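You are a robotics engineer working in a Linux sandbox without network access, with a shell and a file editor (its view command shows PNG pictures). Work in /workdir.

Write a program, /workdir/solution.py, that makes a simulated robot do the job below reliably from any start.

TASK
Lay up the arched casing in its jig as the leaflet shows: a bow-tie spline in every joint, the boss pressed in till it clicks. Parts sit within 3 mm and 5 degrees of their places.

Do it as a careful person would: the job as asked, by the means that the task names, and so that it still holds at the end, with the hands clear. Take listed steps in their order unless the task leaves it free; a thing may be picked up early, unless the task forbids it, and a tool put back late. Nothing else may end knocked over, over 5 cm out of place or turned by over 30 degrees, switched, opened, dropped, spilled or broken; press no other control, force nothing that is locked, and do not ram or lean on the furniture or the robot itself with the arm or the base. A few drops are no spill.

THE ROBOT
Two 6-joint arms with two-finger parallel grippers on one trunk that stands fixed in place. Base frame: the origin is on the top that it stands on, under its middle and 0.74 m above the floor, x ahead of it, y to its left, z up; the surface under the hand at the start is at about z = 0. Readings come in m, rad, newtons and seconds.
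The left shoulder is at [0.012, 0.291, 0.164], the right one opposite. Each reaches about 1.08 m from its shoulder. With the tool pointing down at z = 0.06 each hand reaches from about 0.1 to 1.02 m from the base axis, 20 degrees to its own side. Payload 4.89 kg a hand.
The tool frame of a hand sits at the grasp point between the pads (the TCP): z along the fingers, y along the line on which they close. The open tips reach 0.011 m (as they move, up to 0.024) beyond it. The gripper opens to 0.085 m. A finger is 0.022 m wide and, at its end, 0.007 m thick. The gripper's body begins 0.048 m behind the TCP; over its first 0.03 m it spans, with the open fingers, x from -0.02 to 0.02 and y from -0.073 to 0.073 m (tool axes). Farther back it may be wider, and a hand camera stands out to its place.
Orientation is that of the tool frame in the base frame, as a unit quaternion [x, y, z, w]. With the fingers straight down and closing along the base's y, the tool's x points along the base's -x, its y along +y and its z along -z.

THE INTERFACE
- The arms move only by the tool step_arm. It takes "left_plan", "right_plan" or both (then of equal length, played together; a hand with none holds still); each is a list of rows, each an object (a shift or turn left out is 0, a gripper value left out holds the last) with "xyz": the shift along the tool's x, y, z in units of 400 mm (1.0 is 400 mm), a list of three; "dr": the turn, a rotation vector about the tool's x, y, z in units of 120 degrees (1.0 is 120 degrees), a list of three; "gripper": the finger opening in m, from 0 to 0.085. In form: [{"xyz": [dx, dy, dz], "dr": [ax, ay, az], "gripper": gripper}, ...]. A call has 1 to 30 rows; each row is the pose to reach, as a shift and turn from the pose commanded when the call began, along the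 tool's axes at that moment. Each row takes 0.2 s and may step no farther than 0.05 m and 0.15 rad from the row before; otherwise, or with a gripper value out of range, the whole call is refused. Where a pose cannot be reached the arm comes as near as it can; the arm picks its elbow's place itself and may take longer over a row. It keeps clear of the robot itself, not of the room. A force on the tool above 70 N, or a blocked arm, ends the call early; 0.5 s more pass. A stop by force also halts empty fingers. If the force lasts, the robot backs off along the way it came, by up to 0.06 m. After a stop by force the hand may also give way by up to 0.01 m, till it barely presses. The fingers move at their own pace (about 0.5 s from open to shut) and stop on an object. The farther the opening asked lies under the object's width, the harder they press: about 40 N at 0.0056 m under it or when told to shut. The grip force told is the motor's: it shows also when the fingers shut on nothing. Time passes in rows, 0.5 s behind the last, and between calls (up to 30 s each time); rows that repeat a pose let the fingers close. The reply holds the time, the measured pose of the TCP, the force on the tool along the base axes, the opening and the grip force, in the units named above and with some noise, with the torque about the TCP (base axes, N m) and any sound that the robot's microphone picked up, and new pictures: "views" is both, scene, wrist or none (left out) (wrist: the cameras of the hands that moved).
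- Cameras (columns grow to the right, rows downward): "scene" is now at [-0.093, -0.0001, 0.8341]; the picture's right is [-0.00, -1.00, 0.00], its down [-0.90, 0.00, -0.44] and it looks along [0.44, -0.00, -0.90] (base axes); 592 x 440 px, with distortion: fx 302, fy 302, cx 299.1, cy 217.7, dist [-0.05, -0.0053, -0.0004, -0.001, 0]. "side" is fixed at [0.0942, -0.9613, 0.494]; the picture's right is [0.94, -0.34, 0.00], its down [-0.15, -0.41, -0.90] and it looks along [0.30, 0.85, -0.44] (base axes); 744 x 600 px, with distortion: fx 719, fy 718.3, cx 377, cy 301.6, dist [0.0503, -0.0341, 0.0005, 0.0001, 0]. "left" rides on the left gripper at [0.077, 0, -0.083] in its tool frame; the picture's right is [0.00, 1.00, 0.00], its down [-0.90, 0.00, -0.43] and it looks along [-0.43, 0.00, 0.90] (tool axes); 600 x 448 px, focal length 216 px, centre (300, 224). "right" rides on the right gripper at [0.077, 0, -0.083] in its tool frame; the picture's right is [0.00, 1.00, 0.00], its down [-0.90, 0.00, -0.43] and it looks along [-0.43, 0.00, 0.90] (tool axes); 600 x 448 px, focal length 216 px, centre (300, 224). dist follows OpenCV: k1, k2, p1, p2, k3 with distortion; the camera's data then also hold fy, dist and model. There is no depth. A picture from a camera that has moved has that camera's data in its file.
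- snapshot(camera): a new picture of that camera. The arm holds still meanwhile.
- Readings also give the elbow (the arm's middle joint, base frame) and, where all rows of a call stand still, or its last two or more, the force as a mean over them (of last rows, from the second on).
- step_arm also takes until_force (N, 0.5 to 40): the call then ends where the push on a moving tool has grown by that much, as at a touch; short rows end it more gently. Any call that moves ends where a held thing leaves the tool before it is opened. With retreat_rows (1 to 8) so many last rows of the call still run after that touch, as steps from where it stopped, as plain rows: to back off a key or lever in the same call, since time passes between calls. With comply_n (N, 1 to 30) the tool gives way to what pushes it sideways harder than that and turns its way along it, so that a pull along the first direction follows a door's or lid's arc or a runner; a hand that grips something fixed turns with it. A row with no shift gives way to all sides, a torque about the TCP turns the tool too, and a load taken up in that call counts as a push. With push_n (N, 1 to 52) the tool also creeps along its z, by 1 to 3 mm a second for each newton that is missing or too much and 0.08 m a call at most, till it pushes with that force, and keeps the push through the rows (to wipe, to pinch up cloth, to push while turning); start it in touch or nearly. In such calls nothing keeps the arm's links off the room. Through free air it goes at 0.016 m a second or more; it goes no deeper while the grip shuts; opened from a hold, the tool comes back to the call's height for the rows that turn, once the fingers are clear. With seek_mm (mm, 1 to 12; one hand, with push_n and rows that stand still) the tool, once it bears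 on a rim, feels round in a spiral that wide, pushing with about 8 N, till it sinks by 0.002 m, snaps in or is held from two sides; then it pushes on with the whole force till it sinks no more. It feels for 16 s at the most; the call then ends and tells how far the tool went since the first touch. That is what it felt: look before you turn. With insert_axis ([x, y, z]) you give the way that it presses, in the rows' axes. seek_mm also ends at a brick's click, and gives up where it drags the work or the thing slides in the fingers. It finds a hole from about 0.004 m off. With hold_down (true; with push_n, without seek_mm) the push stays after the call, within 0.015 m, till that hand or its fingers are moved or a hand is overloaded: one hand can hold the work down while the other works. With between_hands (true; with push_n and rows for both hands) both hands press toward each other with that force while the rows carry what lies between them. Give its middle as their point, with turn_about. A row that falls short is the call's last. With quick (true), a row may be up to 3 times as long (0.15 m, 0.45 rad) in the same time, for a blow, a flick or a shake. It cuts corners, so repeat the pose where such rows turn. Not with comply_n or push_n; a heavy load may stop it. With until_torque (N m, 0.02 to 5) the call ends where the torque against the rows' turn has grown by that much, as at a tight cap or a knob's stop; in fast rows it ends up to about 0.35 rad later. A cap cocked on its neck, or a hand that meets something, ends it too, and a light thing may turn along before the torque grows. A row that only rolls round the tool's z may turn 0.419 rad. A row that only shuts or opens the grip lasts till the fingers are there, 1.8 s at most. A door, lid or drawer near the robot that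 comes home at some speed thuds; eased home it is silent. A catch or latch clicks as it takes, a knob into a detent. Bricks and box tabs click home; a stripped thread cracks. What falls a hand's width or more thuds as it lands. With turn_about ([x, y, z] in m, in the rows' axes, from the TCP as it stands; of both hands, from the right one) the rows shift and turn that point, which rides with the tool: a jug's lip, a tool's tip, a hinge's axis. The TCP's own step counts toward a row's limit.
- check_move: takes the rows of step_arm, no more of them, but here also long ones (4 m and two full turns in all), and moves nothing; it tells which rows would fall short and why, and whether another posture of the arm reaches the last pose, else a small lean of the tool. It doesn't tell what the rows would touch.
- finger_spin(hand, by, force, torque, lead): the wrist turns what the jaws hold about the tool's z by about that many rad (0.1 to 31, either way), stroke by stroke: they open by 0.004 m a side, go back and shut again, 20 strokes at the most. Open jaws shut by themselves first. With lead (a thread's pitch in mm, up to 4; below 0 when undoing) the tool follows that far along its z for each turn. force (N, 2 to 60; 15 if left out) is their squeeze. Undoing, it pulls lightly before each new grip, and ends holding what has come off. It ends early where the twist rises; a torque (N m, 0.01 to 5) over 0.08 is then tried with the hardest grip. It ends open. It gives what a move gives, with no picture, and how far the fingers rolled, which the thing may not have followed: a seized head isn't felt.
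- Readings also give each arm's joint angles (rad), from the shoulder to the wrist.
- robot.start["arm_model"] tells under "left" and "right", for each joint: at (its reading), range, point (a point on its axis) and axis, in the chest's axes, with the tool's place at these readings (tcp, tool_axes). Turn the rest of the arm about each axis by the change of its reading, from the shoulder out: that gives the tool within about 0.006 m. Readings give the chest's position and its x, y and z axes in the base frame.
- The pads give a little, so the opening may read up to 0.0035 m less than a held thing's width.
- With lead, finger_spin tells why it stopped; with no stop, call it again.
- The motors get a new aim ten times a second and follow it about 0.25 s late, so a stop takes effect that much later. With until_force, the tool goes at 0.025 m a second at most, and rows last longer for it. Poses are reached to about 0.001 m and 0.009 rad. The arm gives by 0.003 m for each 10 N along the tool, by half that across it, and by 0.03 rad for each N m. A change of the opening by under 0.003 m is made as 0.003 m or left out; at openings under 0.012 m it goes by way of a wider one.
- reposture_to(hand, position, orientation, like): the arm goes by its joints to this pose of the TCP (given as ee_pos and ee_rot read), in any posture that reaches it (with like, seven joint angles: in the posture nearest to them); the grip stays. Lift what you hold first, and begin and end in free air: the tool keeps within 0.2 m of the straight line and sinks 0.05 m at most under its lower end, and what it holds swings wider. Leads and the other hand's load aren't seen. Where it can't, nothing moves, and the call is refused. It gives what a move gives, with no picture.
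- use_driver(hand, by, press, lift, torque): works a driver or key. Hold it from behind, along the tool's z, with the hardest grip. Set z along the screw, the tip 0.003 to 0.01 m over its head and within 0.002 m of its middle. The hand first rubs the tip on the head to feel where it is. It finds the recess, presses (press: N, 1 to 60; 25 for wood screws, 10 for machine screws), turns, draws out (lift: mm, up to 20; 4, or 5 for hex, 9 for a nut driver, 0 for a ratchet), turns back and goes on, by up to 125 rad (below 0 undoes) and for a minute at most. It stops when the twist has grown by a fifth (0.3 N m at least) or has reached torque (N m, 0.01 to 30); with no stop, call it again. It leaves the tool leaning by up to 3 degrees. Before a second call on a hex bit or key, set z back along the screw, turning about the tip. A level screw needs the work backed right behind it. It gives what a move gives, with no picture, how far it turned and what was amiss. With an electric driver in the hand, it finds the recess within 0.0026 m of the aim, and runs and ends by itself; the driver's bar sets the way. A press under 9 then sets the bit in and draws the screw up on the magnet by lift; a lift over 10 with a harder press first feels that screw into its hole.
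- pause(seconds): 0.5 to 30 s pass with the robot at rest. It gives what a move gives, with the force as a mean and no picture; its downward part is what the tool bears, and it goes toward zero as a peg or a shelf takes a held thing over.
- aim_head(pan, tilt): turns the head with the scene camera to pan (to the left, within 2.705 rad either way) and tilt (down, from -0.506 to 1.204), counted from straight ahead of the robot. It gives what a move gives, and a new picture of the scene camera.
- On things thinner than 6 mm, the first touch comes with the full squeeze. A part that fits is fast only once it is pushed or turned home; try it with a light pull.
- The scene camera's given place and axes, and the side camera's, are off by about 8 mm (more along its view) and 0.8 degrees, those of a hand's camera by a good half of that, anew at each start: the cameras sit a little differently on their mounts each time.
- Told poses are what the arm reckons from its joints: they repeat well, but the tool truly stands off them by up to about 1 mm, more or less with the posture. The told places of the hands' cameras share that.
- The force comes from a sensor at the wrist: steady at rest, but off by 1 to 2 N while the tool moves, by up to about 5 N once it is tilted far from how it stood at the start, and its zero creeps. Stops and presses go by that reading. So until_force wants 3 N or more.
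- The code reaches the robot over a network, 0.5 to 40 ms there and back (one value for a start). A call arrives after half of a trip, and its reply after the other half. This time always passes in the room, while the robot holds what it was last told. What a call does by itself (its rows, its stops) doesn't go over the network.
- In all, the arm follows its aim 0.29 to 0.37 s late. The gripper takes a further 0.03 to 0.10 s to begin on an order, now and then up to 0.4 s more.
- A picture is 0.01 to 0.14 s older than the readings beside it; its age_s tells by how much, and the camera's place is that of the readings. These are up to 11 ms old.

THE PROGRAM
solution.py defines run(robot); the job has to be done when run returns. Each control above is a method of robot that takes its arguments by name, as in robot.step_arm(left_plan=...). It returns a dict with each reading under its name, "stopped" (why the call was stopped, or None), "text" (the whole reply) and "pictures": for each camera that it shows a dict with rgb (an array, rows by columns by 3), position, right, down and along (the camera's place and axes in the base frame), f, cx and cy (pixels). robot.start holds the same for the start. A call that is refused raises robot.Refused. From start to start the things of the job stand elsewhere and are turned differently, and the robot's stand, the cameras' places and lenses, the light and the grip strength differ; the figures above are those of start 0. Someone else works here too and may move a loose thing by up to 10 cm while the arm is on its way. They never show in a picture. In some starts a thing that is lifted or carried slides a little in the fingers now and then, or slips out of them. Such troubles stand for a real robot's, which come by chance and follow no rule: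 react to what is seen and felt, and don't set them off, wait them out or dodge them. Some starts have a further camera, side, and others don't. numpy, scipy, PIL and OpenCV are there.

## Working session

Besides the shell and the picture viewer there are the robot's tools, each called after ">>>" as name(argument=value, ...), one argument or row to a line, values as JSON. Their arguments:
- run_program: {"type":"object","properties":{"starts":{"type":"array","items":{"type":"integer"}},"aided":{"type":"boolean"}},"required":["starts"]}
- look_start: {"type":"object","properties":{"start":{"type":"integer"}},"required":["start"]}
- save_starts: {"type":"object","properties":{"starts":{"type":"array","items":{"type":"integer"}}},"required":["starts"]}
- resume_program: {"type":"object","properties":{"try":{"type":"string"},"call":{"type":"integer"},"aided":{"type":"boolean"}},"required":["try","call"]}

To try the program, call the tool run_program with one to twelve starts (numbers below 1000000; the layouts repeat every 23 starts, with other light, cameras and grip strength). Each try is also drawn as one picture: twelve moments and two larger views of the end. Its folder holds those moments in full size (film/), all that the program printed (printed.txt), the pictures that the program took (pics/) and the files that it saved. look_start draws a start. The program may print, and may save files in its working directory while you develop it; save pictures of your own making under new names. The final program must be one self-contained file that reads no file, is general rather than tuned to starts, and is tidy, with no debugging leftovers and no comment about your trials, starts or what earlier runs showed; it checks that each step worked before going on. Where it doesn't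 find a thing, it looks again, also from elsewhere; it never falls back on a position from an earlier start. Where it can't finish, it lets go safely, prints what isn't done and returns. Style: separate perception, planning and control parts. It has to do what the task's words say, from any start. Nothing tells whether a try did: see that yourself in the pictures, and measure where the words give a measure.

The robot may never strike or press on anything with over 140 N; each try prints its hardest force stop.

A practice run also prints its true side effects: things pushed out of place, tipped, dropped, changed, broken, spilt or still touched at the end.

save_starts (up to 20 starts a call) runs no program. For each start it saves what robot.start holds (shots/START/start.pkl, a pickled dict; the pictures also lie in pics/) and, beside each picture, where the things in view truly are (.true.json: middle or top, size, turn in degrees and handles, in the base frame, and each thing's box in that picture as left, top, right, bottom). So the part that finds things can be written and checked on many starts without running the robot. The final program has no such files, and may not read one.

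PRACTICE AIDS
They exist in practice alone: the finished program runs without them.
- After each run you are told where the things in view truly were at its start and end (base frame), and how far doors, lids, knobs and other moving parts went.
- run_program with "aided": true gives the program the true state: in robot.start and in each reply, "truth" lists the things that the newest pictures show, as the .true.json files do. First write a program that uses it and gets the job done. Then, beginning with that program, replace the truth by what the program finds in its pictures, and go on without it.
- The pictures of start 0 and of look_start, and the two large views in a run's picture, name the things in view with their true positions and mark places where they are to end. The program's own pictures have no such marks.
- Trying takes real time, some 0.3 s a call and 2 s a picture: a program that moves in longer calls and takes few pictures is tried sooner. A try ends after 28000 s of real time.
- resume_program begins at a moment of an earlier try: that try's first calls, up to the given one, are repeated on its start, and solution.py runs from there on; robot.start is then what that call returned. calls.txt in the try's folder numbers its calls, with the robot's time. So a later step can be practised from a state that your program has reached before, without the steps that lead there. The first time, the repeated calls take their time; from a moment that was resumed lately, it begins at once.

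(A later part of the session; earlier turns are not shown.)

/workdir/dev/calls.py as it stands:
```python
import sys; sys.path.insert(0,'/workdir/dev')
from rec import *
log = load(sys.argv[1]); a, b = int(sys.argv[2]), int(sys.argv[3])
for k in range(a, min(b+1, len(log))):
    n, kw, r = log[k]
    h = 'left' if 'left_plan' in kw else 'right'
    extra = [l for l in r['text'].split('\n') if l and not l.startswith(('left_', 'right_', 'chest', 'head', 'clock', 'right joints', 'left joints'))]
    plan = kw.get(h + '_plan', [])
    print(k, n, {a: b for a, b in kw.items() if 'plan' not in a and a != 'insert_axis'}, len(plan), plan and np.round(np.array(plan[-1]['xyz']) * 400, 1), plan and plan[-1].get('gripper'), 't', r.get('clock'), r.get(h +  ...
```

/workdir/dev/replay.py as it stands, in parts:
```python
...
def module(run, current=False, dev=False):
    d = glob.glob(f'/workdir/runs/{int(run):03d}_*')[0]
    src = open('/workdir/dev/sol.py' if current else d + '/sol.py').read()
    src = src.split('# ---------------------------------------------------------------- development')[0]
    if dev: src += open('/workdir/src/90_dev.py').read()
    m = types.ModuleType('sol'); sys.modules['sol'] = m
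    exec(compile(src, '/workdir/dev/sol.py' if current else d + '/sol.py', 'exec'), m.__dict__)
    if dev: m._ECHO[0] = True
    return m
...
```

>>> run_program(
  starts=[0,1,3,4],
  aided=true,
)

```text
start 0: the program ran to its end; ended at 565 s after 311 calls; force stops 0; side effects: none; picture: runs/009_start0/film.png
truly, at the start (base frame, m): tapered keystone middle [0.394, -0.335, 0.015], turned -139.0 degrees; reeded impost block middle [0.351, -0.441, 0.011], turned 156.0 degrees; reeded impost block middle [0.162, -0.324, 0.011], turned 111.0 degrees; curved casing segment middle [0.345, 0.271, 0.011], turned 92.0 degrees; curved casing segment middle [0.471, 0.465, 0.011], turned -11.0 degrees; curved casing segment middle [0.471, 0.294, 0.011], turned 173.0 degrees; curved casing segment middle [0.192, 0.336, 0.011], turned -93.0 degrees; bow-tie spline middle [0.143, -0.251, 0.012], turned 169.0 degrees; bow-tie spline middle [0.272, -0.307, 0.012], turned -74.0 degrees; bow-tie spline middle [0.476, -0.314, 0.012], turned -161.0 degrees; bow-tie spline middle [0.212, -0.44, 0.012], turned -169.0 degrees; bow-tie spline middle [0.45, -0.45, 0.012], turned 144.0 degrees; bow-tie spline middle [0.522, -0.493, 0.012], turned 175.0 degrees; round walnut boss middle [0.404, -0.53, 0.01], turned 137.0 degrees; leaflet middle [0.632, -0.045, 0.133], turned -89.0 degrees
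truly, at the end (base frame, m): tapered keystone middle [0.421, -0.029, 0.033], turned -90.0 degrees; reeded impost block middle [0.232, -0.184, 0.029], turned -90.0 degrees; reeded impost block middle [0.232, 0.124, 0.029], turned -90.0 degrees; curved casing segment middle [0.307, -0.171, 0.029], turned -160.0 degrees; curved casing segment middle [0.308, 0.111, 0.029], turned -20.0 degrees; curved casing segment middle [0.386, -0.104, 0.029], turned -119.0 degrees; curved casing segment middle [0.387, 0.044, 0.029], turned -61.0 degrees; bow-tie spline middle [0.256, 0.123, 0.042], turned 90.0 degrees; bow-tie spline middle [0.356, 0.087, 0.042], turned -130.0 degrees; bow-tie spline middle [0.256, -0.184, 0.042], turned 89.0 degrees; bow-tie spline middle [0.408, -0.005, 0.042], turned -172.0 degrees; bow-tie spline middle [0.355, -0.148, 0.042], turned -49.0 degrees; bow-tie spline middle [0.407, -0.055, 0.042], turned -9.0 degrees; round walnut boss middle [0.444, -0.029, 0.051], turned 38.0 degrees
311 calls 489 s real 29 s cpu

start 1: the program ran to its end; ended at 658 s after 349 calls; force stops 0; side effects: none; picture: runs/009_start1/film.png
truly, at the start (base frame, m): tapered keystone middle [0.004, -0.264, 0.015], turned -56.0 degrees; reeded impost block middle [0.376, -0.469, 0.011], turned 126.0 degrees; reeded impost block middle [0.507, -0.454, 0.011], turned -120.0 degrees; curved casing segment middle [0.12, 0.055, 0.011], turned -83.0 degrees; curved casing segment middle [0.194, 0.305, 0.011], turned 106.0 degrees; curved casing segment middle [0.245, 0.167, 0.011], turned 5.0 degrees; curved casing segment middle [0.39, 0.262, 0.011], turned -58.0 degrees; bow-tie spline middle [0.209, -0.456, 0.012], turned -164.0 degrees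; bow-tie spline middle [0.264, -0.426, 0.012], turned -174.0 degrees; bow-tie spline middle [0.268, -0.595, 0.012], turned 85.0 degrees; bow-tie spline middle [0.12, -0.109, 0.012], turned -160.0 degrees; bow-tie spline middle [0.485, -0.552, 0.012], turned 26.0 degrees; bow-tie spline middle [0.529, -0.379, 0.012], turned -29.0 degrees; round walnut boss middle [0.191, -0.551, 0.01], turned -152.0 degrees; leaflet middle [0.628, -0.114, 0.133], turned -92.0 degrees; glued panel middle [0.4, -0.98, 0.07], turned 0.0 degrees
truly, at the end (base frame, m): tapered keystone middle [0.422, -0.129, 0.033], turned -91.0 degrees; reeded impost block middle [0.232, -0.284, 0.029], turned -90.0 degrees; reeded impost block middle [0.231, 0.024, 0.029], turned -90.0 degrees; curved casing segment middle [0.386, -0.056, 0.029], turned -61.0 degrees; curved casing segment middle [0.307, 0.012, 0.029], turned -20.0 degrees; curved casing segment middle [0.308, -0.271, 0.029], turned -160.0 degrees; curved casing segment middle [0.387, -0.204, 0.029], turned -119.0 degrees; bow-tie spline middle [0.355, -0.012, 0.042], turned -130.0 degrees; bow-tie spline middle [0.255, 0.024, 0.042], turned -89.0 degrees; bow-tie spline middle [0.356, -0.247, 0.042], turned -50.0 degrees; bow-tie spline middle [0.408, -0.105, 0.042], turned -171.0 degrees; bow-tie spline middle [0.256, -0.284, 0.042], turned -90.0 degrees; bow-tie spline middle [0.408, -0.154, 0.042], turned 171.0 degrees; round walnut boss middle [0.445, -0.131, 0.054], turned 113.0 degrees
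349 calls 580 s real 31 s cpu

start 3: the program ran to its end; ended at 605 s after 317 calls; force stops 0; side effects: none; picture: runs/009_start3/film.png
truly, at the start (base frame, m): tapered keystone middle [0.223, -0.397, 0.015], turned -180.0 degrees; reeded impost block middle [0.41, -0.287, 0.011], turned -70.0 degrees; reeded impost block middle [0.55, -0.247, 0.011], turned 107.0 degrees; curved casing segment middle [0.256, 0.36, 0.011], turned -5.0 degrees; curved casing segment middle [0.207, 0.486, 0.011], turned 71.0 degrees; curved casing segment middle [0.392, 0.355, 0.011], turned -90.0 degrees; curved casing segment middle [0.539, 0.481, 0.011], turned 133.0 degrees; bow-tie spline middle [0.15, 0.052, 0.012], turned -173.0 degrees; bow-tie spline middle [0.072, -0.125, 0.012], turned 138.0 degrees; bow-tie spline middle [0.144, -0.202, 0.012], turned 61.0 degrees; bow-tie spline middle [0.22, -0.327, 0.012], turned 93.0 degrees; bow-tie spline middle [0.445, -0.41, 0.012], turned -29.0 degrees; bow-tie spline middle [0.349, -0.188, 0.012], turned 27.0 degrees; round walnut boss middle [0.31, -0.271, 0.01], turned -114.0 degrees; leaflet middle [0.632, 0.121, 0.133], turned -89.0 degrees
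truly, at the end (base frame, m): tapered keystone middle [0.422, 0.069, 0.033], turned -90.0 degrees; reeded impost block middle [0.232, 0.224, 0.029], turned -90.0 degrees; reeded impost block middle [0.232, -0.084, 0.029], turned -90.0 degrees; curved casing segment middle [0.307, 0.211, 0.029], turned -20.0 degrees; curved casing segment middle [0.386, 0.144, 0.029], turned -61.0 degrees; curved casing segment middle [0.307, -0.071, 0.029], turned -160.0 degrees; curved casing segment middle [0.387, -0.005, 0.029], turned -120.0 degrees; bow-tie spline middle [0.255, -0.084, 0.042], turned 90.0 degrees; bow-tie spline middle [0.256, 0.224, 0.042], turned 90.0 degrees; bow-tie spline middle [0.408, 0.045, 0.042], turned -8.0 degrees; bow-tie spline middle [0.356, 0.188, 0.042], turned 50.0 degrees; bow-tie spline middle [0.408, 0.094, 0.042], turned -171.0 degrees; bow-tie spline middle [0.355, -0.048, 0.042], turned -50.0 degrees; round walnut boss middle [0.445, 0.07, 0.05], turned 143.0 degrees
317 calls 539 s real 33 s cpu

start 4: the program ran to its end; ended at 555 s after 311 calls; force stops 0; side effects: none; picture: runs/009_start4/film.png
truly, at the start (base frame, m): tapered keystone middle [0.391, -0.399, 0.015], turned 71.0 degrees; reeded impost block middle [0.522, -0.465, 0.011], turned -107.0 degrees; reeded impost block middle [0.487, -0.574, 0.011], turned 97.0 degrees; curved casing segment middle [0.361, 0.146, 0.011], turned 0.0 degrees; curved casing segment middle [0.202, 0.214, 0.011], turned -38.0 degrees; curved casing segment middle [0.585, 0.146, 0.011], turned -6.0 degrees; curved casing segment middle [0.441, 0.321, 0.011], turned 33.0 degrees; bow-tie spline middle [0.284, -0.406, 0.012], turned 40.0 degrees; bow-tie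 spline middle [0.264, -0.543, 0.012], turned -50.0 degrees; bow-tie spline middle [0.424, -0.521, 0.012], turned -34.0 degrees; bow-tie spline middle [0.135, -0.528, 0.012], turned -26.0 degrees; bow-tie spline middle [0.065, -0.257, 0.012], turned -147.0 degrees; bow-tie spline middle [0.286, -0.608, 0.012], turned 22.0 degrees; round walnut boss middle [0.155, -0.271, 0.01], turned 108.0 degrees; leaflet middle [0.608, -0.171, 0.133], turned -92.0 degrees; glued panel middle [0.4, -0.98, 0.07], turned 0.0 degrees
truly, at the end (base frame, m): tapered keystone middle [0.421, -0.13, 0.033], turned -90.0 degrees; reeded impost block middle [0.231, -0.284, 0.029], turned -90.0 degrees; reeded impost block middle [0.231, 0.024, 0.029], turned -90.0 degrees; curved casing segment middle [0.307, -0.271, 0.029], turned -160.0 degrees; curved casing segment middle [0.386, -0.204, 0.029], turned -119.0 degrees; curved casing segment middle [0.307, 0.011, 0.029], turned -20.0 degrees; curved casing segment middle [0.386, -0.056, 0.029], turned -61.0 degrees; bow-tie spline middle [0.408, -0.155, 0.042], turned -9.0 degrees; bow-tie spline middle [0.255, 0.024, 0.042], turned -90.0 degrees; bow-tie spline middle [0.255, -0.285, 0.042], turned 90.0 degrees; bow-tie spline middle [0.408, -0.106, 0.042], turned -172.0 degrees; bow-tie spline middle [0.355, -0.012, 0.042], turned -131.0 degrees; bow-tie spline middle [0.355, -0.248, 0.042], turned -50.0 degrees; round walnut boss middle [0.445, -0.13, 0.05], turned -18.0 degrees
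311 calls 477 s real 29 s cpu
```

```bash
cd /workdir; ls runs; ls runs/009*
```

```text
002_start1
004_start0
005_start0
006_start0
007_start0
008_start0
009_start0
009_start1
009_start3
009_start4
runs/009_start0:
calls.pkl
calls.txt
film
film.png
log.txt
pics
printed.txt
sol.py
solution.py

runs/009_start1:
calls.pkl
calls.txt
film
film.png
log.txt
pics
printed.txt
sol.py
solution.py

runs/009_start3:
calls.pkl
calls.txt
film
film.png
log.txt
pics
printed.txt
sol.py
solution.py

runs/009_start4:
calls.pkl
calls.txt
film
film.png
log.txt
pics
printed.txt
sol.py
solution.py
```

```bash
cd /workdir; sed -i "/try: open('sol.py'/d;/except Exception as e: print('no copy'/d" src/90_dev.py; sed -i "s#d + '/sol.py'#d + '/solution.py'#g" dev/replay.py; cat > dev/rec.py <<'EOF'
import pickle, cv2, numpy as np, glob
def folder(run):
    n, _, s = str(run).partition(':')
    return sorted(glob.glob(f'/workdir/runs/{int(n):03d}_' + (f'start{s}' if s else '*')))[0]
def load(run): return pickle.load(open(folder(run) + '/calls.pkl', 'rb'))
def unpack(rep):
    out = dict(rep)
    out['pictures'] = {c: dict(p, rgb=cv2.imdecode(p['rgb'], cv2.IMREAD_UNCHANGED)) for c, p in rep['pictures'].items()}
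    return out
EOF
sed -i "s#d = glob.glob(f'/workdir/runs/{int(run):03d}_\*')\[0\]#d = folder(run)#" dev/replay.py
grep -v "look\|took\|^#[0-9]* ==" runs/009_start1/log.txt | sed 's/stopped in row/row/; s/the \(left\|right\) tool went since the first touch/went/; s/ tool (.*->/ ->/' | cut -c1-210; for s in 0 3 4; do tail -n 8 runs/009_start$s/log.txt | cut -c1-330; done
```

```text
#17 calibrate n5 [4.2 2.2 3.3]mm [-0.4  0.  -0. ]deg jig (255.9,-130.4,0.0 yaw-89.8 tilt0.0) support 0.69
#32 calibrate n5 [ 4.  -4.9 -5.5]mm [ 0.1 -0.4  0.1]deg jig (255.6,-130.2,0.0 yaw-90.0 tilt0.0) support 0.71
#32 calibrate n1 [ -1.9  -0.  -14.4]mm [0.2 0.2 0.4]deg jig (255.6,-130.2,0.0 yaw-90.0 tilt0.0) support 0.82
#37 take keystone (2.5,-264.6,-0.0 yaw-56.4 tilt0.0) left w0.079 cost 0.0 -> (421.2,-130.2,18.0 yaw-90.0 tilt0.0)
#52   hold [ 0.6  0.  -0.6]mm [ 0.1 -0.7 -0.4]deg
#52   goal [-0.1  0.9 -0.1]mm [-0.1 -0.   0.3]deg
#58   insert True [-0.4  0.4  0.4]mm [ 0.2 -0.1  0.2]deg F [0.7, -0.7, 2.7]
#61   inspect keystone [-0.2 -0.3 -0.8]mm [-0.4  0.6 -0.3]deg True
#61 take impost (376.0,-468.6,0.0 yaw125.9 tilt0.0) left w0.048 cost 1.5 -> (231.6,-284.2,18.0 yaw-90.0 tilt0.0)
#70   hold [0.8 0.1 0.2]mm [-0.  -0.1  0.1]deg
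#70   goal [-0.4  0.7  0.6]mm [-0.1  0.1  0. ]deg
#74   insert True [ 0.6 -0.3 -0.3]mm [ 0.   0.1 -0.1]deg F [0.4, -1.5, -0.1]
#77   inspect right impost [-0.2 -0.5 -0.3]mm [ 0.1  0.  -0.3]deg True
#77 take impost (506.6,-453.5,-0.0 yaw-120.2 tilt0.0) right w0.06 cost 0.0 -> (231.6,23.8,18.0 yaw-90.0 tilt0.0)
#91   hold [-0.3  0.1 -0.3]mm [ 0. -0.  0.]deg
#91   goal [-0.  -0.2 -0.7]mm [-0.   0.1 -0.1]deg
#96   insert True [ 0.1 -0.1  0.5]mm [0.1 0.  0.2]deg F [-0.2, -1.4, 3.9]
#99   inspect left impost [ 0.3 -0.4  0.1]mm [-0.2 -0.1  0.1]deg True
#99 take segment (244.4,171.7,0.0 yaw5.2 tilt0.0) right w0.0525 cost 0.0 -> (308.9,-274.7,18.0 yaw-159.7 tilt0.0)
#110   hold [ 0.1 -0.2  0.1]mm [-0.   0.4  0.1]deg
#110   goal [-0.7 -0.   0.2]mm [-0.1 -0.  -0.1]deg
#114   insert True [ 0.2 -0.3 -0.3]mm [-0.  -0.  -0.1]deg F [-0.3, -0.3, 1.1]
#117   inspect lower right segment [ 0.1 -0.2 -0. ]mm [ 0.1 -0.2 -0.2]deg True
#117 take segment (393.1,263.7,0.0 yaw-57.7 tilt0.0) right w0.0525 cost 0.0 -> (390.0,-205.4,18.0 yaw-119.2 tilt0.0)
#126   hold [ 0.7 -0.2  0. ]mm [-0.   0.2  0.2]deg
#126   goal [-0.7  0.1  0. ]mm [-0.2 -0.1  0.1]deg
#133     step_arm {'until_force': 10} ['row 4 (right hand): TOUCH'] [0.3912, -0.2037, 0.0508] [-1.1, 0.0, -0.4] 0.0529
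#134     step_arm {'push_n': 12, 'seek_mm': 3} ['went: [-0.0005, -0.0019, -0.0032]', 'row 4 (right hand): it sank and bears again, or is held from two sides'] [0.3906, -0.2055, 0.0471] [-0.6, 0.5, -0.1] 0.0529
#134   insert True [1.2 0.  0.5]mm [-1.1 -0.2 -0.2]deg F [-0.6, 0.5, -0.1]
#137   inspect upper right segment [ 0.9  0.3 -0. ]mm [ 0.3  0.  -0.4]deg True
#137 take segment (190.4,304.2,0.1 yaw106.2 tilt0.0) right w0.0525 cost 0.0 -> (308.9,14.3,18.0 yaw-20.2 tilt0.0)
#147   hold [-0.1 -0.5 -0.4]mm [ 0. -0.  0.]deg
#147   goal [-0.3  0.2 -0.2]mm [-0.1 -0.   0. ]deg
#154   insert True [0.6 0.3 0.3]mm [0.  0.6 0.1]deg F [-0.8, -1.2, 4.8]
#157   inspect lower left segment [ 0.1  0.1 -0. ]mm [-0.  -0.   0.2]deg True
#157 take segment (123.2,55.7,0.1 yaw-82.7 tilt0.0) right w0.0525 cost 1.0 -> (389.9,-54.9,18.0 yaw-60.7 tilt0.0)
#159 take segment (123.5,55.4,0.1 yaw-82.8 tilt0.0) right w0.0525 cost 1.7 -> (389.9,-54.9,18.0 yaw-60.7 tilt0.0)
#168   hold [-0.4 -0.2 -0.1]mm [0.  0.2 0. ]deg
#168   goal [-0.3  0.1 -0. ]mm [-0.1 -0.1  0.1]deg
#172   insert True [0.1 0.1 0.3]mm [ 0.1 -0.  -0.3]deg F [0.2, -0.1, 2.4]
#175   inspect upper left segment [-0.5 -0.1 -0.1]mm [ 0.2 -0.1 -0.1]deg True
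#175 take spline (484.1,-552.5,-0.0 yaw26.0 tilt0.0) right w0.036 cost 0.0 -> (255.6,-284.2,30.0 yaw-90.0 tilt0.0)
#184   hold [ 3.1 -0.  -4.2]mm [ 0.   1.6 -0. ]deg
#184   goal [-0.6  0.3 -0.4]mm [-0.   0.  -0.1]deg
#190     step_arm {'until_force': 10} ['row 5 (right hand): TOUCH'] [0.2569, -0.2811, 0.0742] [0.4, 0.4, 0.6] 0.0361
#191     step_arm {'push_n': 12, 'seek_mm': 3} ['went: [-0.0006, -0.0033, -0.0096]', 'row 4 (right hand): it sank and bears again, or is held from two sides'] [0.2559, -0.2843, 0.0642] [-0.5, 0.2, 1.6] 0.0361
#191   insert True [ 3.7  0.  -3.7]mm [-0.  -0.2  1.2]deg F [-0.5, 0.2, 1.6]
#194   inspect bottom right spline [-0.1 -0.5 -0.1]mm [ 0.  -0.   0.5]deg True
#194 take spline (267.9,-595.5,-0.0 yaw85.7 tilt0.0) right w0.036 cost 0.0 -> (355.6,-247.3,30.0 yaw-49.5 tilt0.0)
#204   hold [ 2.8 -0.  -4.3]mm [ 0.   1.9 -0.3]deg
#204   goal [-0.5  0.2  0.2]mm [ 0.1 -0.  -0. ]deg
#210     step_arm {'until_force': 10} ['row 5 (right hand): TOUCH'] [0.3543, -0.2454, 0.0757] [-0.2, 0.0, 1.2] 0.0361
#211     step_arm {'push_n': 12, 'seek_mm': 3} ['went: [0.003, -0.0018, -0.0095]', 'row 4 (right hand): it sank and bears again, or is held from two sides'] [0.3572, -0.2472, 0.0661] [-0.1, 0.4, 0.5] 0.0361
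#211   insert True [ 4.1  0.7 -4.1]mm [-0.7 -0.3 -0.5]deg F [-0.1, 0.4, 0.5]
#214   inspect middle right spline [1.4 0.3 0.1]mm [ 0.   0.1 -0.1]deg True
#214 take spline (528.2,-379.1,-0.0 yaw151.0 tilt0.0) right w0.0166 cost 1.0 -> (407.7,-154.3,30.0 yaw-9.0 tilt0.0)
#224   hold [ 2.   0.1 -2.9]mm [0.  1.9 0.4]deg
#224   goal [0.1 0.4 0.1]mm [-0.1  0.2 -0. ]deg
#227     step_arm {'until_force': 10} ['row 5 (right hand): TOUCH'] [0.4089, -0.1521, 0.0755] [-0.2, -0.5, 0.5] 0.0168
#228     step_arm {'push_n': 12, 'seek_mm': 3} ['went: [-0.0006, -0.0009, -0.0088]', 'row 4 (right hand): it sank and bears again, or is held from two sides'] [0.4082, -0.1531, 0.0667] [-0.6, -0.3, 1.2] 0.0168
#228   insert True [-0.  -1.4 -3.2]mm [-0.   0.  -0.2]deg F [-0.6, -0.3, 1.2]
#231   inspect top right spline [-0.1  0.8 -0.1]mm [-0.  -0.  -0.2]deg True
#231 take spline (264.5,-426.4,-0.0 yaw5.2 tilt0.0) right w0.036 cost 1.0 -> (255.6,23.8,30.0 yaw90.0 tilt0.0)
#240   hold [ 3.5 -0.1 -3.5]mm [ 0.  -2.7 -0.9]deg
#240   goal [-0.1  0.6 -0.1]mm [-0.   0.2  0.1]deg
#245     step_arm {'until_force': 10} ['row 5 (right hand): TOUCH'] [0.2553, 0.026, 0.077] [-0.1, 0.2, 1.8] 0.0361
#246     step_arm {'push_n': 12, 'seek_mm': 3} ['went: [-0.0002, 0.0026, -0.0096]', 'row 4 (right hand): it sank and bears again, or is held from two sides'] [0.2549, 0.0288, 0.0673] [0.2, 0.3, 1.9] 0.0361
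#246   insert True [ 3.6 -0.3 -4.2]mm [-0.6 -0.3 -0.2]deg F [0.2, 0.3, 1.9]
#249   inspect bottom left spline [ 0.   0.6 -0.1]mm [-0.1  0.1  0.3]deg True
#249 take spline (208.3,-455.7,-0.0 yaw15.6 tilt0.0) left w0.036 cost 3.4 -> (355.6,-13.1,30.0 yaw49.5 tilt0.0)
#265   hold [ 3.3  0.1 -4.8]mm [ 0.   1.1 -0. ]deg
#265   goal [ 0.7 -0.1  0.4]mm [0.1 0.1 0.2]deg
#269     step_arm {'until_force': 10} ['row 5 (left hand): TOUCH'] [0.362, -0.0063, 0.077] [-0.4, -0.3, 2.1] 0.0361
#270     step_arm {'push_n': 12, 'seek_mm': 3} ['went: [-0.0021, -0.0029, -0.0099]', 'row 4 (left hand): it sank and bears again, or is held from two sides'] [0.3598, -0.0091, 0.0669] [-1.3, -1.0, 1.3] 0.0361
#270   insert True [-4.5 -0.4 -4. ]mm [ 0.1  0.9 -0. ]deg F [-1.3, -1.0, 1.3]
#273   inspect middle left spline [ 0.7  0.1 -0.2]mm [-0.  -0.  -0.1]deg True
#273 take spline (112.1,-111.4,10.0 yaw132.3 tilt90.0) left w0.036 cost 8.6 -> (257.1,155.1,0.0 yaw180.0 tilt0.0)
#286 take spline (257.1,155.1,0.0 yaw180.0 tilt0.0) left w0.0166 cost 1.0 -> (407.7,-106.1,30.0 yaw9.0 tilt0.0)
#288 take spline (247.2,155.0,10.0 yaw-88.9 tilt90.0) left w0.036 cost 5.5 -> (257.1,155.1,0.0 yaw0.0 tilt0.0)
#299     step_arm {'until_force': 5} ['row 2 (left hand): TOUCH'] [0.2732, 0.155, 0.0329] [1.1, -0.2, 1.1] 0.0361
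#301 take spline (257.1,155.1,0.0 yaw0.0 tilt0.0) left w0.0166 cost 1.0 -> (407.7,-106.1,30.0 yaw9.0 tilt0.0)
#310   hold [ 0.  -0.1 -0. ]mm [-0.  0. -0.]deg
#310   goal [ 0.9 -0.1  0.2]mm [-0.   0.   0.2]deg
#313   insert True [ 0.3 -0.2 -0.9]mm [-0.1  0.2 -0.1]deg F [-0.1, -0.2, 0.6]
#316   inspect top left spline [-0.   0.4 -0.1]mm [-0.   0.1 -0.2]deg True
#316 take boss (191.7,-551.4,-0.0 yaw-0.1 tilt0.0) right w0.027 cost 2.1 -> (444.1,-130.2,39.0 yaw-90.0 tilt0.0)
#328   hold [-5.  -0.1  0.4]mm [-0.   9.1 -0. ]deg
#328   goal [-1.   0.7  0.4]mm [-0.2 -0.1  0. ]deg
#334     step_arm {'until_force': 10} ['row 5 (right hand): TOUCH'] [0.4447, -0.1426, 0.0823] [-0.9, 0.9, -1.4] 0.0272
#335     step_arm {'push_n': 12, 'seek_mm': 3} ['went: [0.0011, -0.0046, -0.002]', 'row 4 (right hand): it sank and bears again, or is held from two sides'] [0.4455, -0.1474, 0.0799] [-3.9, 0.2, -0.6] 0.0263
#336   insert False [4.  0.  5.2]mm [-1.8  2.5  0.6]deg F [-13.5, 0.8, 36.2]
#337     step_arm {} ['row 5 (right hand): the held thing left the tool'] [0.4466, -0.1596, 0.117] [-1.3, 1.5, -2.4] 0.0
#339   hold [-2.9  0.1 -3.8]mm [0.  8.4 0.2]deg
#339   goal [0.4 0.1 0.6]mm [-0.1 -0.1 -0.1]deg
#342     step_arm {'until_force': 10} ['row 4 (right hand): TOUCH'] [0.4442, -0.1489, 0.0867] [-1.1, 1.4, -2.3] 0.0
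#343     step_arm {'push_n': 12, 'seek_mm': 3} ['went: [0.0006, -0.0098, -0.0057]', 'row 4 (right hand): it sank and bears again, or is held from two sides'] [0.4451, -0.1581, 0.0809] [-1.6, 0.2, -0.7] 0.0
#344   insert True [12.3  3.1 -0.2]mm [0.4 1.3 0.5]deg F [-5.0, -7.7, 34.2]
#347   inspect boss [-0.4  0.9 -0. ]mm [-0.  0. -0.]deg True
#301   hold [0.4 0.  0.1]mm [ 0. -0. -0.]deg
#301   goal [ 0.4  1.1 -0.1]mm [-0.2 -0.1  0. ]deg
#304     step_arm {'until_force': 10} ['stopped in row 5 (right hand): TOUCH'] [0.4457, -0.0284, 0.0789] [-0.9, 1.1, 0.2] 0.028
#305     step_arm {'push_n': 12, 'seek_mm': 3} ['the right tool went since the first touch: [-0.002, 0.0001, -0.0008]', 'stopped in row 4 (right hand): it sank and bears again, or is held from two sides'] [0.4435, -0.028, 0.0778] [2.2, 1.4, -0.7] 0.028
#306     step_arm {'push_n': 35} ['heard: snap'] [0.4449, -0.0281, 0.0718] [-1.4, -5.7, 33.4] 0.0276
#306   insert True [-0.8 -0.8 -1.1]mm [1.3 0.7 0.2]deg F [-1.4, -5.7, 33.4]
#307     step_arm {} ['heard: pop'] [0.445, -0.028, 0.0732] [-0.4, 1.2, -0.4] 0.0304
#309   inspect boss [ 0.4 -0.7  0. ]mm [ 0.1  0.  -0.1]deg True
#301   took [ 0.7 -0.  -0.4]mm [-0.  0.  0.]deg gap 0.0275
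#303   hold [-0.1  0.  -0. ]mm [0. 0. 0.]deg
#303   goal [ 1.4 -0.4 -0. ]mm [-0.  -0.1 -0.3]deg
#309     step_arm {'until_force': 10} ['stopped in row 4 (left hand): TOUCH'] [0.4459, 0.0696, 0.0816] [-0.3, -0.6, 0.7] 0.0272
#310     step_arm {'push_n': 12, 'seek_mm': 3} ['the left tool went since the first touch: [-0.0015, 0.0, -0.0051]', 'stopped in row 4 (left hand): it sank and bears again, or is held from two sides'] [0.4441, 0.0698, 0.0765] [0.4, 0.2, 2.5] 0.0272
#311     step_arm {'push_n': 35} ['heard: snap'] [0.4449, 0.0696, 0.0716] [-5.7, 4.1, 35.9] 0.0272
#311   insert True [ 0.  -0.3 -2.9]mm [0.7 0.3 0.1]deg F [-5.7, 4.1, 35.9]
#314   inspect boss [ 0.2 -0.3  0.1]mm [ 0.  -0.   0.1]deg True
#297   took [-0.  -0.   0.4]mm [-0.   0.1  0. ]deg gap 0.0275
#300   hold [0.2 0.1 0.1]mm [ 0. -0.  0.]deg
#300   goal [0.5 0.5 0.4]mm [-0.1  0.1 -0.2]deg
#303     step_arm {'until_force': 10} ['stopped in row 5 (left hand): TOUCH'] [0.4446, -0.131, 0.0803] [0.8, 1.7, 1.3] 0.0275
#304     step_arm {'push_n': 12, 'seek_mm': 3} ['the left tool went since the first touch: [0.0, 0.0005, -0.0049]', 'stopped in row 4 (left hand): it sank and bears again, or is held from two sides'] [0.4445, -0.1307, 0.0753] [-0.4, 0.8, 1.8] 0.0275
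#305     step_arm {'push_n': 35} ['heard: snap'] [0.4449, -0.1311, 0.072] [-8.2, 8.8, 36.6] 0.0275
#305   insert True [-0.6  0.4 -2. ]mm [ 0.2 -0.1 -0.6]deg F [-8.2, 8.8, 36.6]
#308   inspect boss [-0.7 -0.1  0.2]mm [-0. -0.  0.]deg True
```

```bash
cd /workdir/dev; python - <<'EOF'
from rec import *
log=load('9:1')
n=0
for k,(name,kw,r) in enumerate(log):
    if k>340 or k in (0,):
        print(k,name,'truth' in r, type(r.get('truth')), r.get('truth') and str(r['truth'])[:700])
EOF
```

```text
0 start True <class 'list'> [{'name': 'tapered keystone', 'centre': [0.004, -0.264, 0.015], 'size': [0.065, 0.079, 0.03], 'yaw': -56.0, 'tilt': 0, 'foot_top_z': [0.0, 0.03]}, {'name': 'reeded impost block', 'centre': [0.376, -0.469, 0.011], 'size': [0.06, 0.048, 0.022], 'yaw': 126.0, 'tilt': 0, 'foot_top_z': [0.0, 0.022]}, {'name': 'reeded impost block', 'centre': [0.507, -0.454, 0.011], 'size': [0.06, 0.048, 0.022], 'yaw': -120.0, 'tilt': 0, 'foot_top_z': [0.0, 0.022]}, {'name': 'curved casing segment', 'centre': [0.12, 0.055, 0.011], 'size': [0.124, 0.06, 0.022], 'yaw': -83.0, 'tilt': 0, 'foot_top_z': [0.0, 0.022]}, {'name': 'curved casing segment', 'centre': [0.194, 0.305, 0.011], 'size': [0.124, 0.06, 0.022], 'yaw'
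341 step_arm True <class 'list'> [{'name': 'tapered keystone', 'centre': [0.422, -0.129, 0.033], 'size': [0.065, 0.079, 0.03], 'yaw': -90.0, 'tilt': 0, 'foot_top_z': [0.018, 0.048]}, {'name': 'reeded impost block', 'centre': [0.232, -0.284, 0.029], 'size': [0.06, 0.048, 0.022], 'yaw': -90.0, 'tilt': 0, 'foot_top_z': [0.018, 0.04]}, {'name': 'reeded impost block', 'centre': [0.231, 0.024, 0.029], 'size': [0.06, 0.048, 0.022], 'yaw': -90.0, 'tilt': 0, 'foot_top_z': [0.018, 0.04]}, {'name': 'curved casing segment', 'centre': [0.387, -0.056, 0.029], 'size': [0.124, 0.06, 0.022], 'yaw': -61.0, 'tilt': 0, 'foot_top_z': [0.018, 0.04]}, {'name': 'curved casing segment', 'centre': [0.307, 0.012, 0.029], 'size': [0.124, 0.06, 0.022],
342 step_arm True <class 'list'> [{'name': 'tapered keystone', 'centre': [0.421, -0.129, 0.033], 'size': [0.065, 0.079, 0.03], 'yaw': -90.0, 'tilt': 0, 'foot_top_z': [0.018, 0.048]}, {'name': 'reeded impost block', 'centre': [0.232, -0.284, 0.029], 'size': [0.06, 0.048, 0.022], 'yaw': -90.0, 'tilt': 0, 'foot_top_z': [0.018, 0.04]}, {'name': 'reeded impost block', 'centre': [0.231, 0.024, 0.029], 'size': [0.06, 0.048, 0.022], 'yaw': -90.0, 'tilt': 0, 'foot_top_z': [0.018, 0.04]}, {'name': 'curved casing segment', 'centre': [0.387, -0.056, 0.029], 'size': [0.124, 0.06, 0.022], 'yaw': -61.0, 'tilt': 0, 'foot_top_z': [0.018, 0.04]}, {'name': 'curved casing segment', 'centre': [0.307, 0.012, 0.029], 'size': [0.124, 0.06, 0.022],
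343 step_arm True <class 'list'> [{'name': 'tapered keystone', 'centre': [0.422, -0.129, 0.033], 'size': [0.065, 0.079, 0.03], 'yaw': -90.0, 'tilt': 0, 'foot_top_z': [0.018, 0.048]}, {'name': 'reeded impost block', 'centre': [0.232, -0.284, 0.029], 'size': [0.06, 0.048, 0.022], 'yaw': -90.0, 'tilt': 0, 'foot_top_z': [0.018, 0.04]}, {'name': 'reeded impost block', 'centre': [0.231, 0.024, 0.029], 'size': [0.06, 0.048, 0.022], 'yaw': -90.0, 'tilt': 0, 'foot_top_z': [0.018, 0.04]}, {'name': 'curved casing segment', 'centre': [0.387, -0.056, 0.029], 'size': [0.124, 0.06, 0.022], 'yaw': -61.0, 'tilt': 0, 'foot_top_z': [0.018, 0.04]}, {'name': 'curved casing segment', 'centre': [0.307, 0.012, 0.029], 'size': [0.124, 0.06, 0.022],
344 step_arm True <class 'list'> [{'name': 'tapered keystone', 'centre': [0.423, -0.129, 0.033], 'size': [0.065, 0.079, 0.03], 'yaw': -90.0, 'tilt': 0, 'foot_top_z': [0.018, 0.048]}, {'name': 'reeded impost block', 'centre': [0.232, -0.284, 0.029], 'size': [0.06, 0.048, 0.022], 'yaw': -90.0, 'tilt': 0, 'foot_top_z': [0.018, 0.04]}, {'name': 'reeded impost block', 'centre': [0.231, 0.024, 0.029], 'size': [0.06, 0.048, 0.022], 'yaw': -90.0, 'tilt': 0, 'foot_top_z': [0.018, 0.04]}, {'name': 'curved casing segment', 'centre': [0.387, -0.056, 0.029], 'size': [0.124, 0.06, 0.022], 'yaw': -61.0, 'tilt': 0, 'foot_top_z': [0.018, 0.04]}, {'name': 'curved casing segment', 'centre': [0.307, 0.012, 0.029], 'size': [0.124, 0.06, 0.022],
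345 step_arm True <class 'list'> [{'name': 'tapered keystone', 'centre': [0.422, -0.129, 0.033], 'size': [0.065, 0.079, 0.03], 'yaw': -91.0, 'tilt': 0, 'foot_top_z': [0.018, 0.048]}, {'name': 'reeded impost block', 'centre': [0.232, -0.284, 0.029], 'size': [0.06, 0.048, 0.022], 'yaw': -90.0, 'tilt': 0, 'foot_top_z': [0.018, 0.04]}, {'name': 'reeded impost block', 'centre': [0.231, 0.024, 0.029], 'size': [0.06, 0.048, 0.022], 'yaw': -90.0, 'tilt': 0, 'foot_top_z': [0.018, 0.04]}, {'name': 'curved casing segment', 'centre': [0.386, -0.056, 0.029], 'size': [0.124, 0.06, 0.022], 'yaw': -61.0, 'tilt': 0, 'foot_top_z': [0.018, 0.04]}, {'name': 'curved casing segment', 'centre': [0.307, 0.012, 0.029], 'size': [0.124, 0.06, 0.022],
346 step_arm True <class 'list'> [{'name': 'tapered keystone', 'centre': [0.422, -0.129, 0.033], 'size': [0.065, 0.079, 0.03], 'yaw': -91.0, 'tilt': 0, 'foot_top_z': [0.018, 0.048]}, {'name': 'reeded impost block', 'centre': [0.232, -0.284, 0.029], 'size': [0.06, 0.048, 0.022], 'yaw': -90.0, 'tilt': 0, 'foot_top_z': [0.018, 0.04]}, {'name': 'reeded impost block', 'centre': [0.231, 0.024, 0.029], 'size': [0.06, 0.048, 0.022], 'yaw': -90.0, 'tilt': 0, 'foot_top_z': [0.018, 0.04]}, {'name': 'curved casing segment', 'centre': [0.386, -0.056, 0.029], 'size': [0.124, 0.06, 0.022], 'yaw': -61.0, 'tilt': 0, 'foot_top_z': [0.018, 0.04]}, {'name': 'curved casing segment', 'centre': [0.307, 0.012, 0.029], 'size': [0.124, 0.06, 0.022],
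347 snapshot True <class 'list'> [{'name': 'tapered keystone', 'centre': [0.422, -0.129, 0.033], 'size': [0.065, 0.079, 0.03], 'yaw': -91.0, 'tilt': 0, 'foot_top_z': [0.018, 0.048]}, {'name': 'reeded impost block', 'centre': [0.232, -0.284, 0.029], 'size': [0.06, 0.048, 0.022], 'yaw': -90.0, 'tilt': 0, 'foot_top_z': [0.018, 0.04]}, {'name': 'reeded impost block', 'centre': [0.231, 0.024, 0.029], 'size': [0.06, 0.048, 0.022], 'yaw': -90.0, 'tilt': 0, 'foot_top_z': [0.018, 0.04]}, {'name': 'curved casing segment', 'centre': [0.386, -0.056, 0.029], 'size': [0.124, 0.06, 0.022], 'yaw': -61.0, 'tilt': 0, 'foot_top_z': [0.018, 0.04]}, {'name': 'curved casing segment', 'centre': [0.307, 0.012, 0.029], 'size': [0.124, 0.06, 0.022],
348 step_arm True <class 'list'> [{'name': 'tapered keystone', 'centre': [0.422, -0.129, 0.033], 'size': [0.065, 0.079, 0.03], 'yaw': -91.0, 'tilt': 0, 'foot_top_z': [0.018, 0.048]}, {'name': 'reeded impost block', 'centre': [0.232, -0.284, 0.029], 'size': [0.06, 0.048, 0.022], 'yaw': -90.0, 'tilt': 0, 'foot_top_z': [0.018, 0.04]}, {'name': 'reeded impost block', 'centre': [0.231, 0.024, 0.029], 'size': [0.06, 0.048, 0.022], 'yaw': -90.0, 'tilt': 0, 'foot_top_z': [0.018, 0.04]}, {'name': 'curved casing segment', 'centre': [0.386, -0.056, 0.029], 'size': [0.124, 0.06, 0.022], 'yaw': -61.0, 'tilt': 0, 'foot_top_z': [0.018, 0.04]}, {'name': 'curved casing segment', 'centre': [0.307, 0.012, 0.029], 'size': [0.124, 0.06, 0.022],
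349 step_arm True <class 'list'> [{'name': 'tapered keystone', 'centre': [0.422, -0.129, 0.033], 'size': [0.065, 0.079, 0.03], 'yaw': -91.0, 'tilt': 0, 'foot_top_z': [0.018, 0.048]}, {'name': 'reeded impost block', 'centre': [0.232, -0.284, 0.029], 'size': [0.06, 0.048, 0.022], 'yaw': -90.0, 'tilt': 0, 'foot_top_z': [0.018, 0.04]}, {'name': 'reeded impost block', 'centre': [0.231, 0.024, 0.029], 'size': [0.06, 0.048, 0.022], 'yaw': -90.0, 'tilt': 0, 'foot_top_z': [0.018, 0.04]}, {'name': 'curved casing segment', 'centre': [0.386, -0.056, 0.029], 'size': [0.124, 0.06, 0.022], 'yaw': -61.0, 'tilt': 0, 'foot_top_z': [0.018, 0.04]}, {'name': 'curved casing segment', 'centre': [0.307, 0.012, 0.029], 'size': [0.124, 0.06, 0.022],
```

```bash
cd /workdir/dev; cat > hist.py <<'EOF'
import sys
from rec import *
log=load(sys.argv[1]); a,b=int(sys.argv[2]),int(sys.argv[3]); prev=[]
for k in range(max(a-1,0),min(b+1,len(log))):
    name,kw,r=log[k]; cur=[(t['name'].split()[-1],[int(round(c*1000)) for c in t['centre']],t['yaw'],t['tilt']) for t in r.get('truth') or []]
    h='left' if 'left_plan' in kw else 'right'
    ch=[c for c in cur if c not in prev]
    if k>=a: print(k,name,r.get(h+'_ee_pos') or '',r.get(h+'_finger_gap') or '',ch if len(ch)<5 else len(ch))
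    prev=prev+cur if name=='snapshot' else (cur or prev)
EOF
python hist.py 9:1 273 302; python hist.py 9:1 322 349; python - <<'EOF'
from rec import *
for t in load('9:1')[0][2]['truth']: print(t['name'],t['size'], end='; ')
EOF
python calls.py 9:0 304 309 300
```

```text
273 snapshot   []
274 step_arm [0.1487, -0.0972, 0.0889] 0.0487 []
275 snapshot   []
276 check_move   []
277 step_arm [0.137, -0.1026, 0.0648] 0.0487 []
278 step_arm [0.1285, -0.106, 0.0303] 0.0487 []
279 step_arm [0.1284, -0.106, 0.0305] 0.0361 [('spline', [120, -109, 12], -158.0, 1)]
280 step_arm [0.1435, -0.1001, 0.0884] 0.0361 [('spline', [134, -104, 70], -158.0, 1)]
281 step_arm [0.2937, 0.0973, 0.1501] 0.0361 [('spline', [277, 98, 138], -81.0, 77), ('leaflet', [628, -114, 133], -92.0, 0)]
282 step_arm [0.3071, 0.1548, 0.0755] 0.0361 [('spline', [288, 155, 66], 105.0, 90)]
283 step_arm [0.2871, 0.1548, 0.0409] 0.0361 [('spline', [268, 155, 32], 104.0, 90)]
284 step_arm [0.2777, 0.1547, 0.0218] 0.0361 [('spline', [259, 155, 13], 107.0, 90)]
285 step_arm [0.2777, 0.1547, 0.0217] 0.0487 [('spline', [259, 155, 10], -163.0, 90)]
286 step_arm [0.3076, 0.1548, 0.0735] 0.0487 []
287 step_arm [0.2578, 0.1557, 0.0972] 0.03 []
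288 snapshot   []
289 step_arm [0.3056, 0.154, 0.079] 0.0487 [('leaflet', [628, -114, 133], -92.0, 0)]
290 snapshot   []
291 check_move   []
292 step_arm [0.296, 0.1561, 0.0568] 0.0487 []
293 step_arm [0.2797, 0.1555, 0.026] 0.0487 []
294 step_arm [0.2797, 0.1555, 0.0261] 0.0361 [('spline', [258, 155, 10], 47.0, 90)]
295 step_arm [0.3062, 0.1557, 0.0795] 0.0361 [('spline', [285, 155, 64], 48.0, 90)]
296 step_arm [0.2948, 0.1551, 0.0867] 0.0361 [('spline', [277, 155, 67], -156.0, 19)]
297 step_arm [0.2922, 0.155, 0.0886] 0.0361 [('spline', [276, 155, 68], -180.0, 0)]
298 step_arm [0.2796, 0.1552, 0.0503] 0.0361 [('spline', [263, 155, 29], -180.0, 1)]
299 step_arm [0.2732, 0.155, 0.0329] 0.0361 [('spline', [257, 155, 12], -180.0, 1)]
300 step_arm [0.2732, 0.155, 0.0329] 0.0487 [('spline', [257, 155, 12], -180.0, 0)]
301 step_arm [0.2923, 0.1551, 0.0898] 0.0487 []
302 step_arm [0.2571, 0.155, 0.0967] 0.03 []
322 check_move   []
323 step_arm [0.2061, -0.5477, 0.0721] 0.04 []
324 step_arm [0.1998, -0.5486, 0.0376] 0.04 []
325 step_arm [0.1998, -0.5486, 0.0375] 0.0272 [('boss', [191, -549, 10], -152.0, 4)]
326 step_arm [0.2102, -0.547, 0.0965] 0.0272 [('boss', [201, -548, 70], -152.0, 4)]
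327 step_arm [0.4433, -0.1483, 0.1358] 0.0272 [('boss', [444, -139, 109], 111.0, 4), ('leaflet', [628, -114, 133], -92.0, 0)]
328 snapshot   []
329 step_arm [0.4437, -0.1415, 0.0991] 0.0272 [('boss', [444, -128, 74], 111.0, 10)]
330 step_arm [0.4435, -0.1418, 0.0868] 0.0272 [('boss', [444, -129, 61], 111.0, 10)]
331 step_arm [0.4454, -0.1427, 0.0868] 0.0272 [('boss', [446, -129, 61], 111.0, 10)]
332 step_arm [0.4452, -0.1419, 0.0859] 0.0272 [('boss', [446, -129, 60], 111.0, 10)]
333 step_arm [0.4446, -0.1422, 0.0866] 0.0272 [('boss', [445, -129, 61], 111.0, 10)]
334 step_arm [0.4447, -0.1426, 0.0823] 0.0272 [('boss', [445, -129, 57], 111.0, 12)]
335 step_arm [0.4455, -0.1474, 0.0799] 0.0263 8
336 step_arm [0.4461, -0.1479, 0.0795] 0.0263 [('spline', [409, -154, 42], 170.0, 0), ('boss', [445, -132, 54], 113.0, 21)]
337 step_arm [0.4466, -0.1596, 0.117]  6
338 step_arm [0.4435, -0.159, 0.1323]  []
339 snapshot   []
340 step_arm [0.4441, -0.1486, 0.1011]  []
341 step_arm [0.4439, -0.1482, 0.0887]  []
342 step_arm [0.4442, -0.1489, 0.0867]  [('keystone', [421, -129, 33], -90.0, 0), ('spline', [408, -105, 42], -172.0, 0), ('boss', [444, -132, 54], 112.0, 20)]
343 step_arm [0.4451, -0.1581, 0.0809]  [('keystone', [422, -129, 33], -90.0, 0), ('spline', [408, -105, 42], -171.0, 0), ('boss', [446, -131, 54], 113.0, 15)]
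344 step_arm [0.4472, -0.1614, 0.0765]  [('keystone', [423, -129, 33], -90.0, 0), ('spline', [408, -154, 42], 170.0, 0), ('boss', [446, -131, 54], 114.0, 18)]
345 step_arm [0.447, -0.1624, 0.0769] 0.04 5
346 step_arm [0.4457, -0.1765, 0.1204] 0.04 []
347 snapshot   []
348 step_arm [0.1337, -0.8204, 0.2492] 0.0851 [('panel', [400, -980, 70], 0.0, 0)]
349 step_arm [-0.2457, -0.6528, 0.3199] 0.0851 []
tapered keystone [0.065, 0.079, 0.03]; reeded impost block [0.06, 0.048, 0.022]; reeded impost block [0.06, 0.048, 0.022]; curved casing segment [0.124, 0.06, 0.022]; curved casing segment [0.124, 0.06, 0.022]; curved casing segment [0.124, 0.06, 0.022]; curved casing segment [0.124, 0.06, 0.022]; bow-tie spline [0.02, 0.036, 0.024]; bow-tie spline [0.02, 0.036, 0.024]; bow-tie spline [0.02, 0.036, 0.024]; bow-tie spline [0.02, 0.036, 0.024]; bow-tie spline [0.02, 0.036, 0.024]; bow-tie spline [0.02, 0.036, 0.024]; round walnut boss [0.027, 0.027, 0.02]; leaflet [0.42, 0.193, 0.265]; glued panel [0.3, 0.12, 0.019]; 304 step_arm {'until_force': 10} 5 [-0.   0.1 12.7] None t 540.0 [0.4457, -0.0284, 0.0789] F [-0.9, 1.1, 0.2] gap 0.028 39.5 ["stopped in row 5 (right hand): the force on the tool changed by as much as was asked; the commanded pose now lies on the row's line, as far along as the tool got"]
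305 step_arm {'push_n': 12, 'seek_mm': 3} 4 [ 0. -0.  0.] None t 548.6 [0.4435, -0.028, 0.0778] F [2.2, 1.4, -0.7] gap 0.028 39.9 ['the right tool went since the first touch: [-0.002, 0.0001, -0.0008]', 'stopped in row 4 (right hand): it sank and bears again, or is held from two sides; the commanded pose is now the measured one']
306 step_arm {'push_n': 35} 12 [ 0. -0.  0.] None t 551.6 [0.4449, -0.0281, 0.0718] F [-1.4, -5.7, 33.4] gap 0.0276 39.8 ['heard: snap']
307 step_arm {} 1 [-0.  0.  0.] 0.03 t 554.5 [0.445, -0.028, 0.0732] F [-0.4, 1.2, -0.4] gap 0.0304 0.1 ['heard: pop']
308 step_arm {} 5 [  0.7   0.3 -60. ] None t 556.1 [0.4424, -0.0284, 0.1179] F [-0.1, 1.2, -0.8] gap 0.0304 0.0 []
309 snapshot {'camera': 'right'} 0 [] [] t None None F None gap None None ['taken']
```

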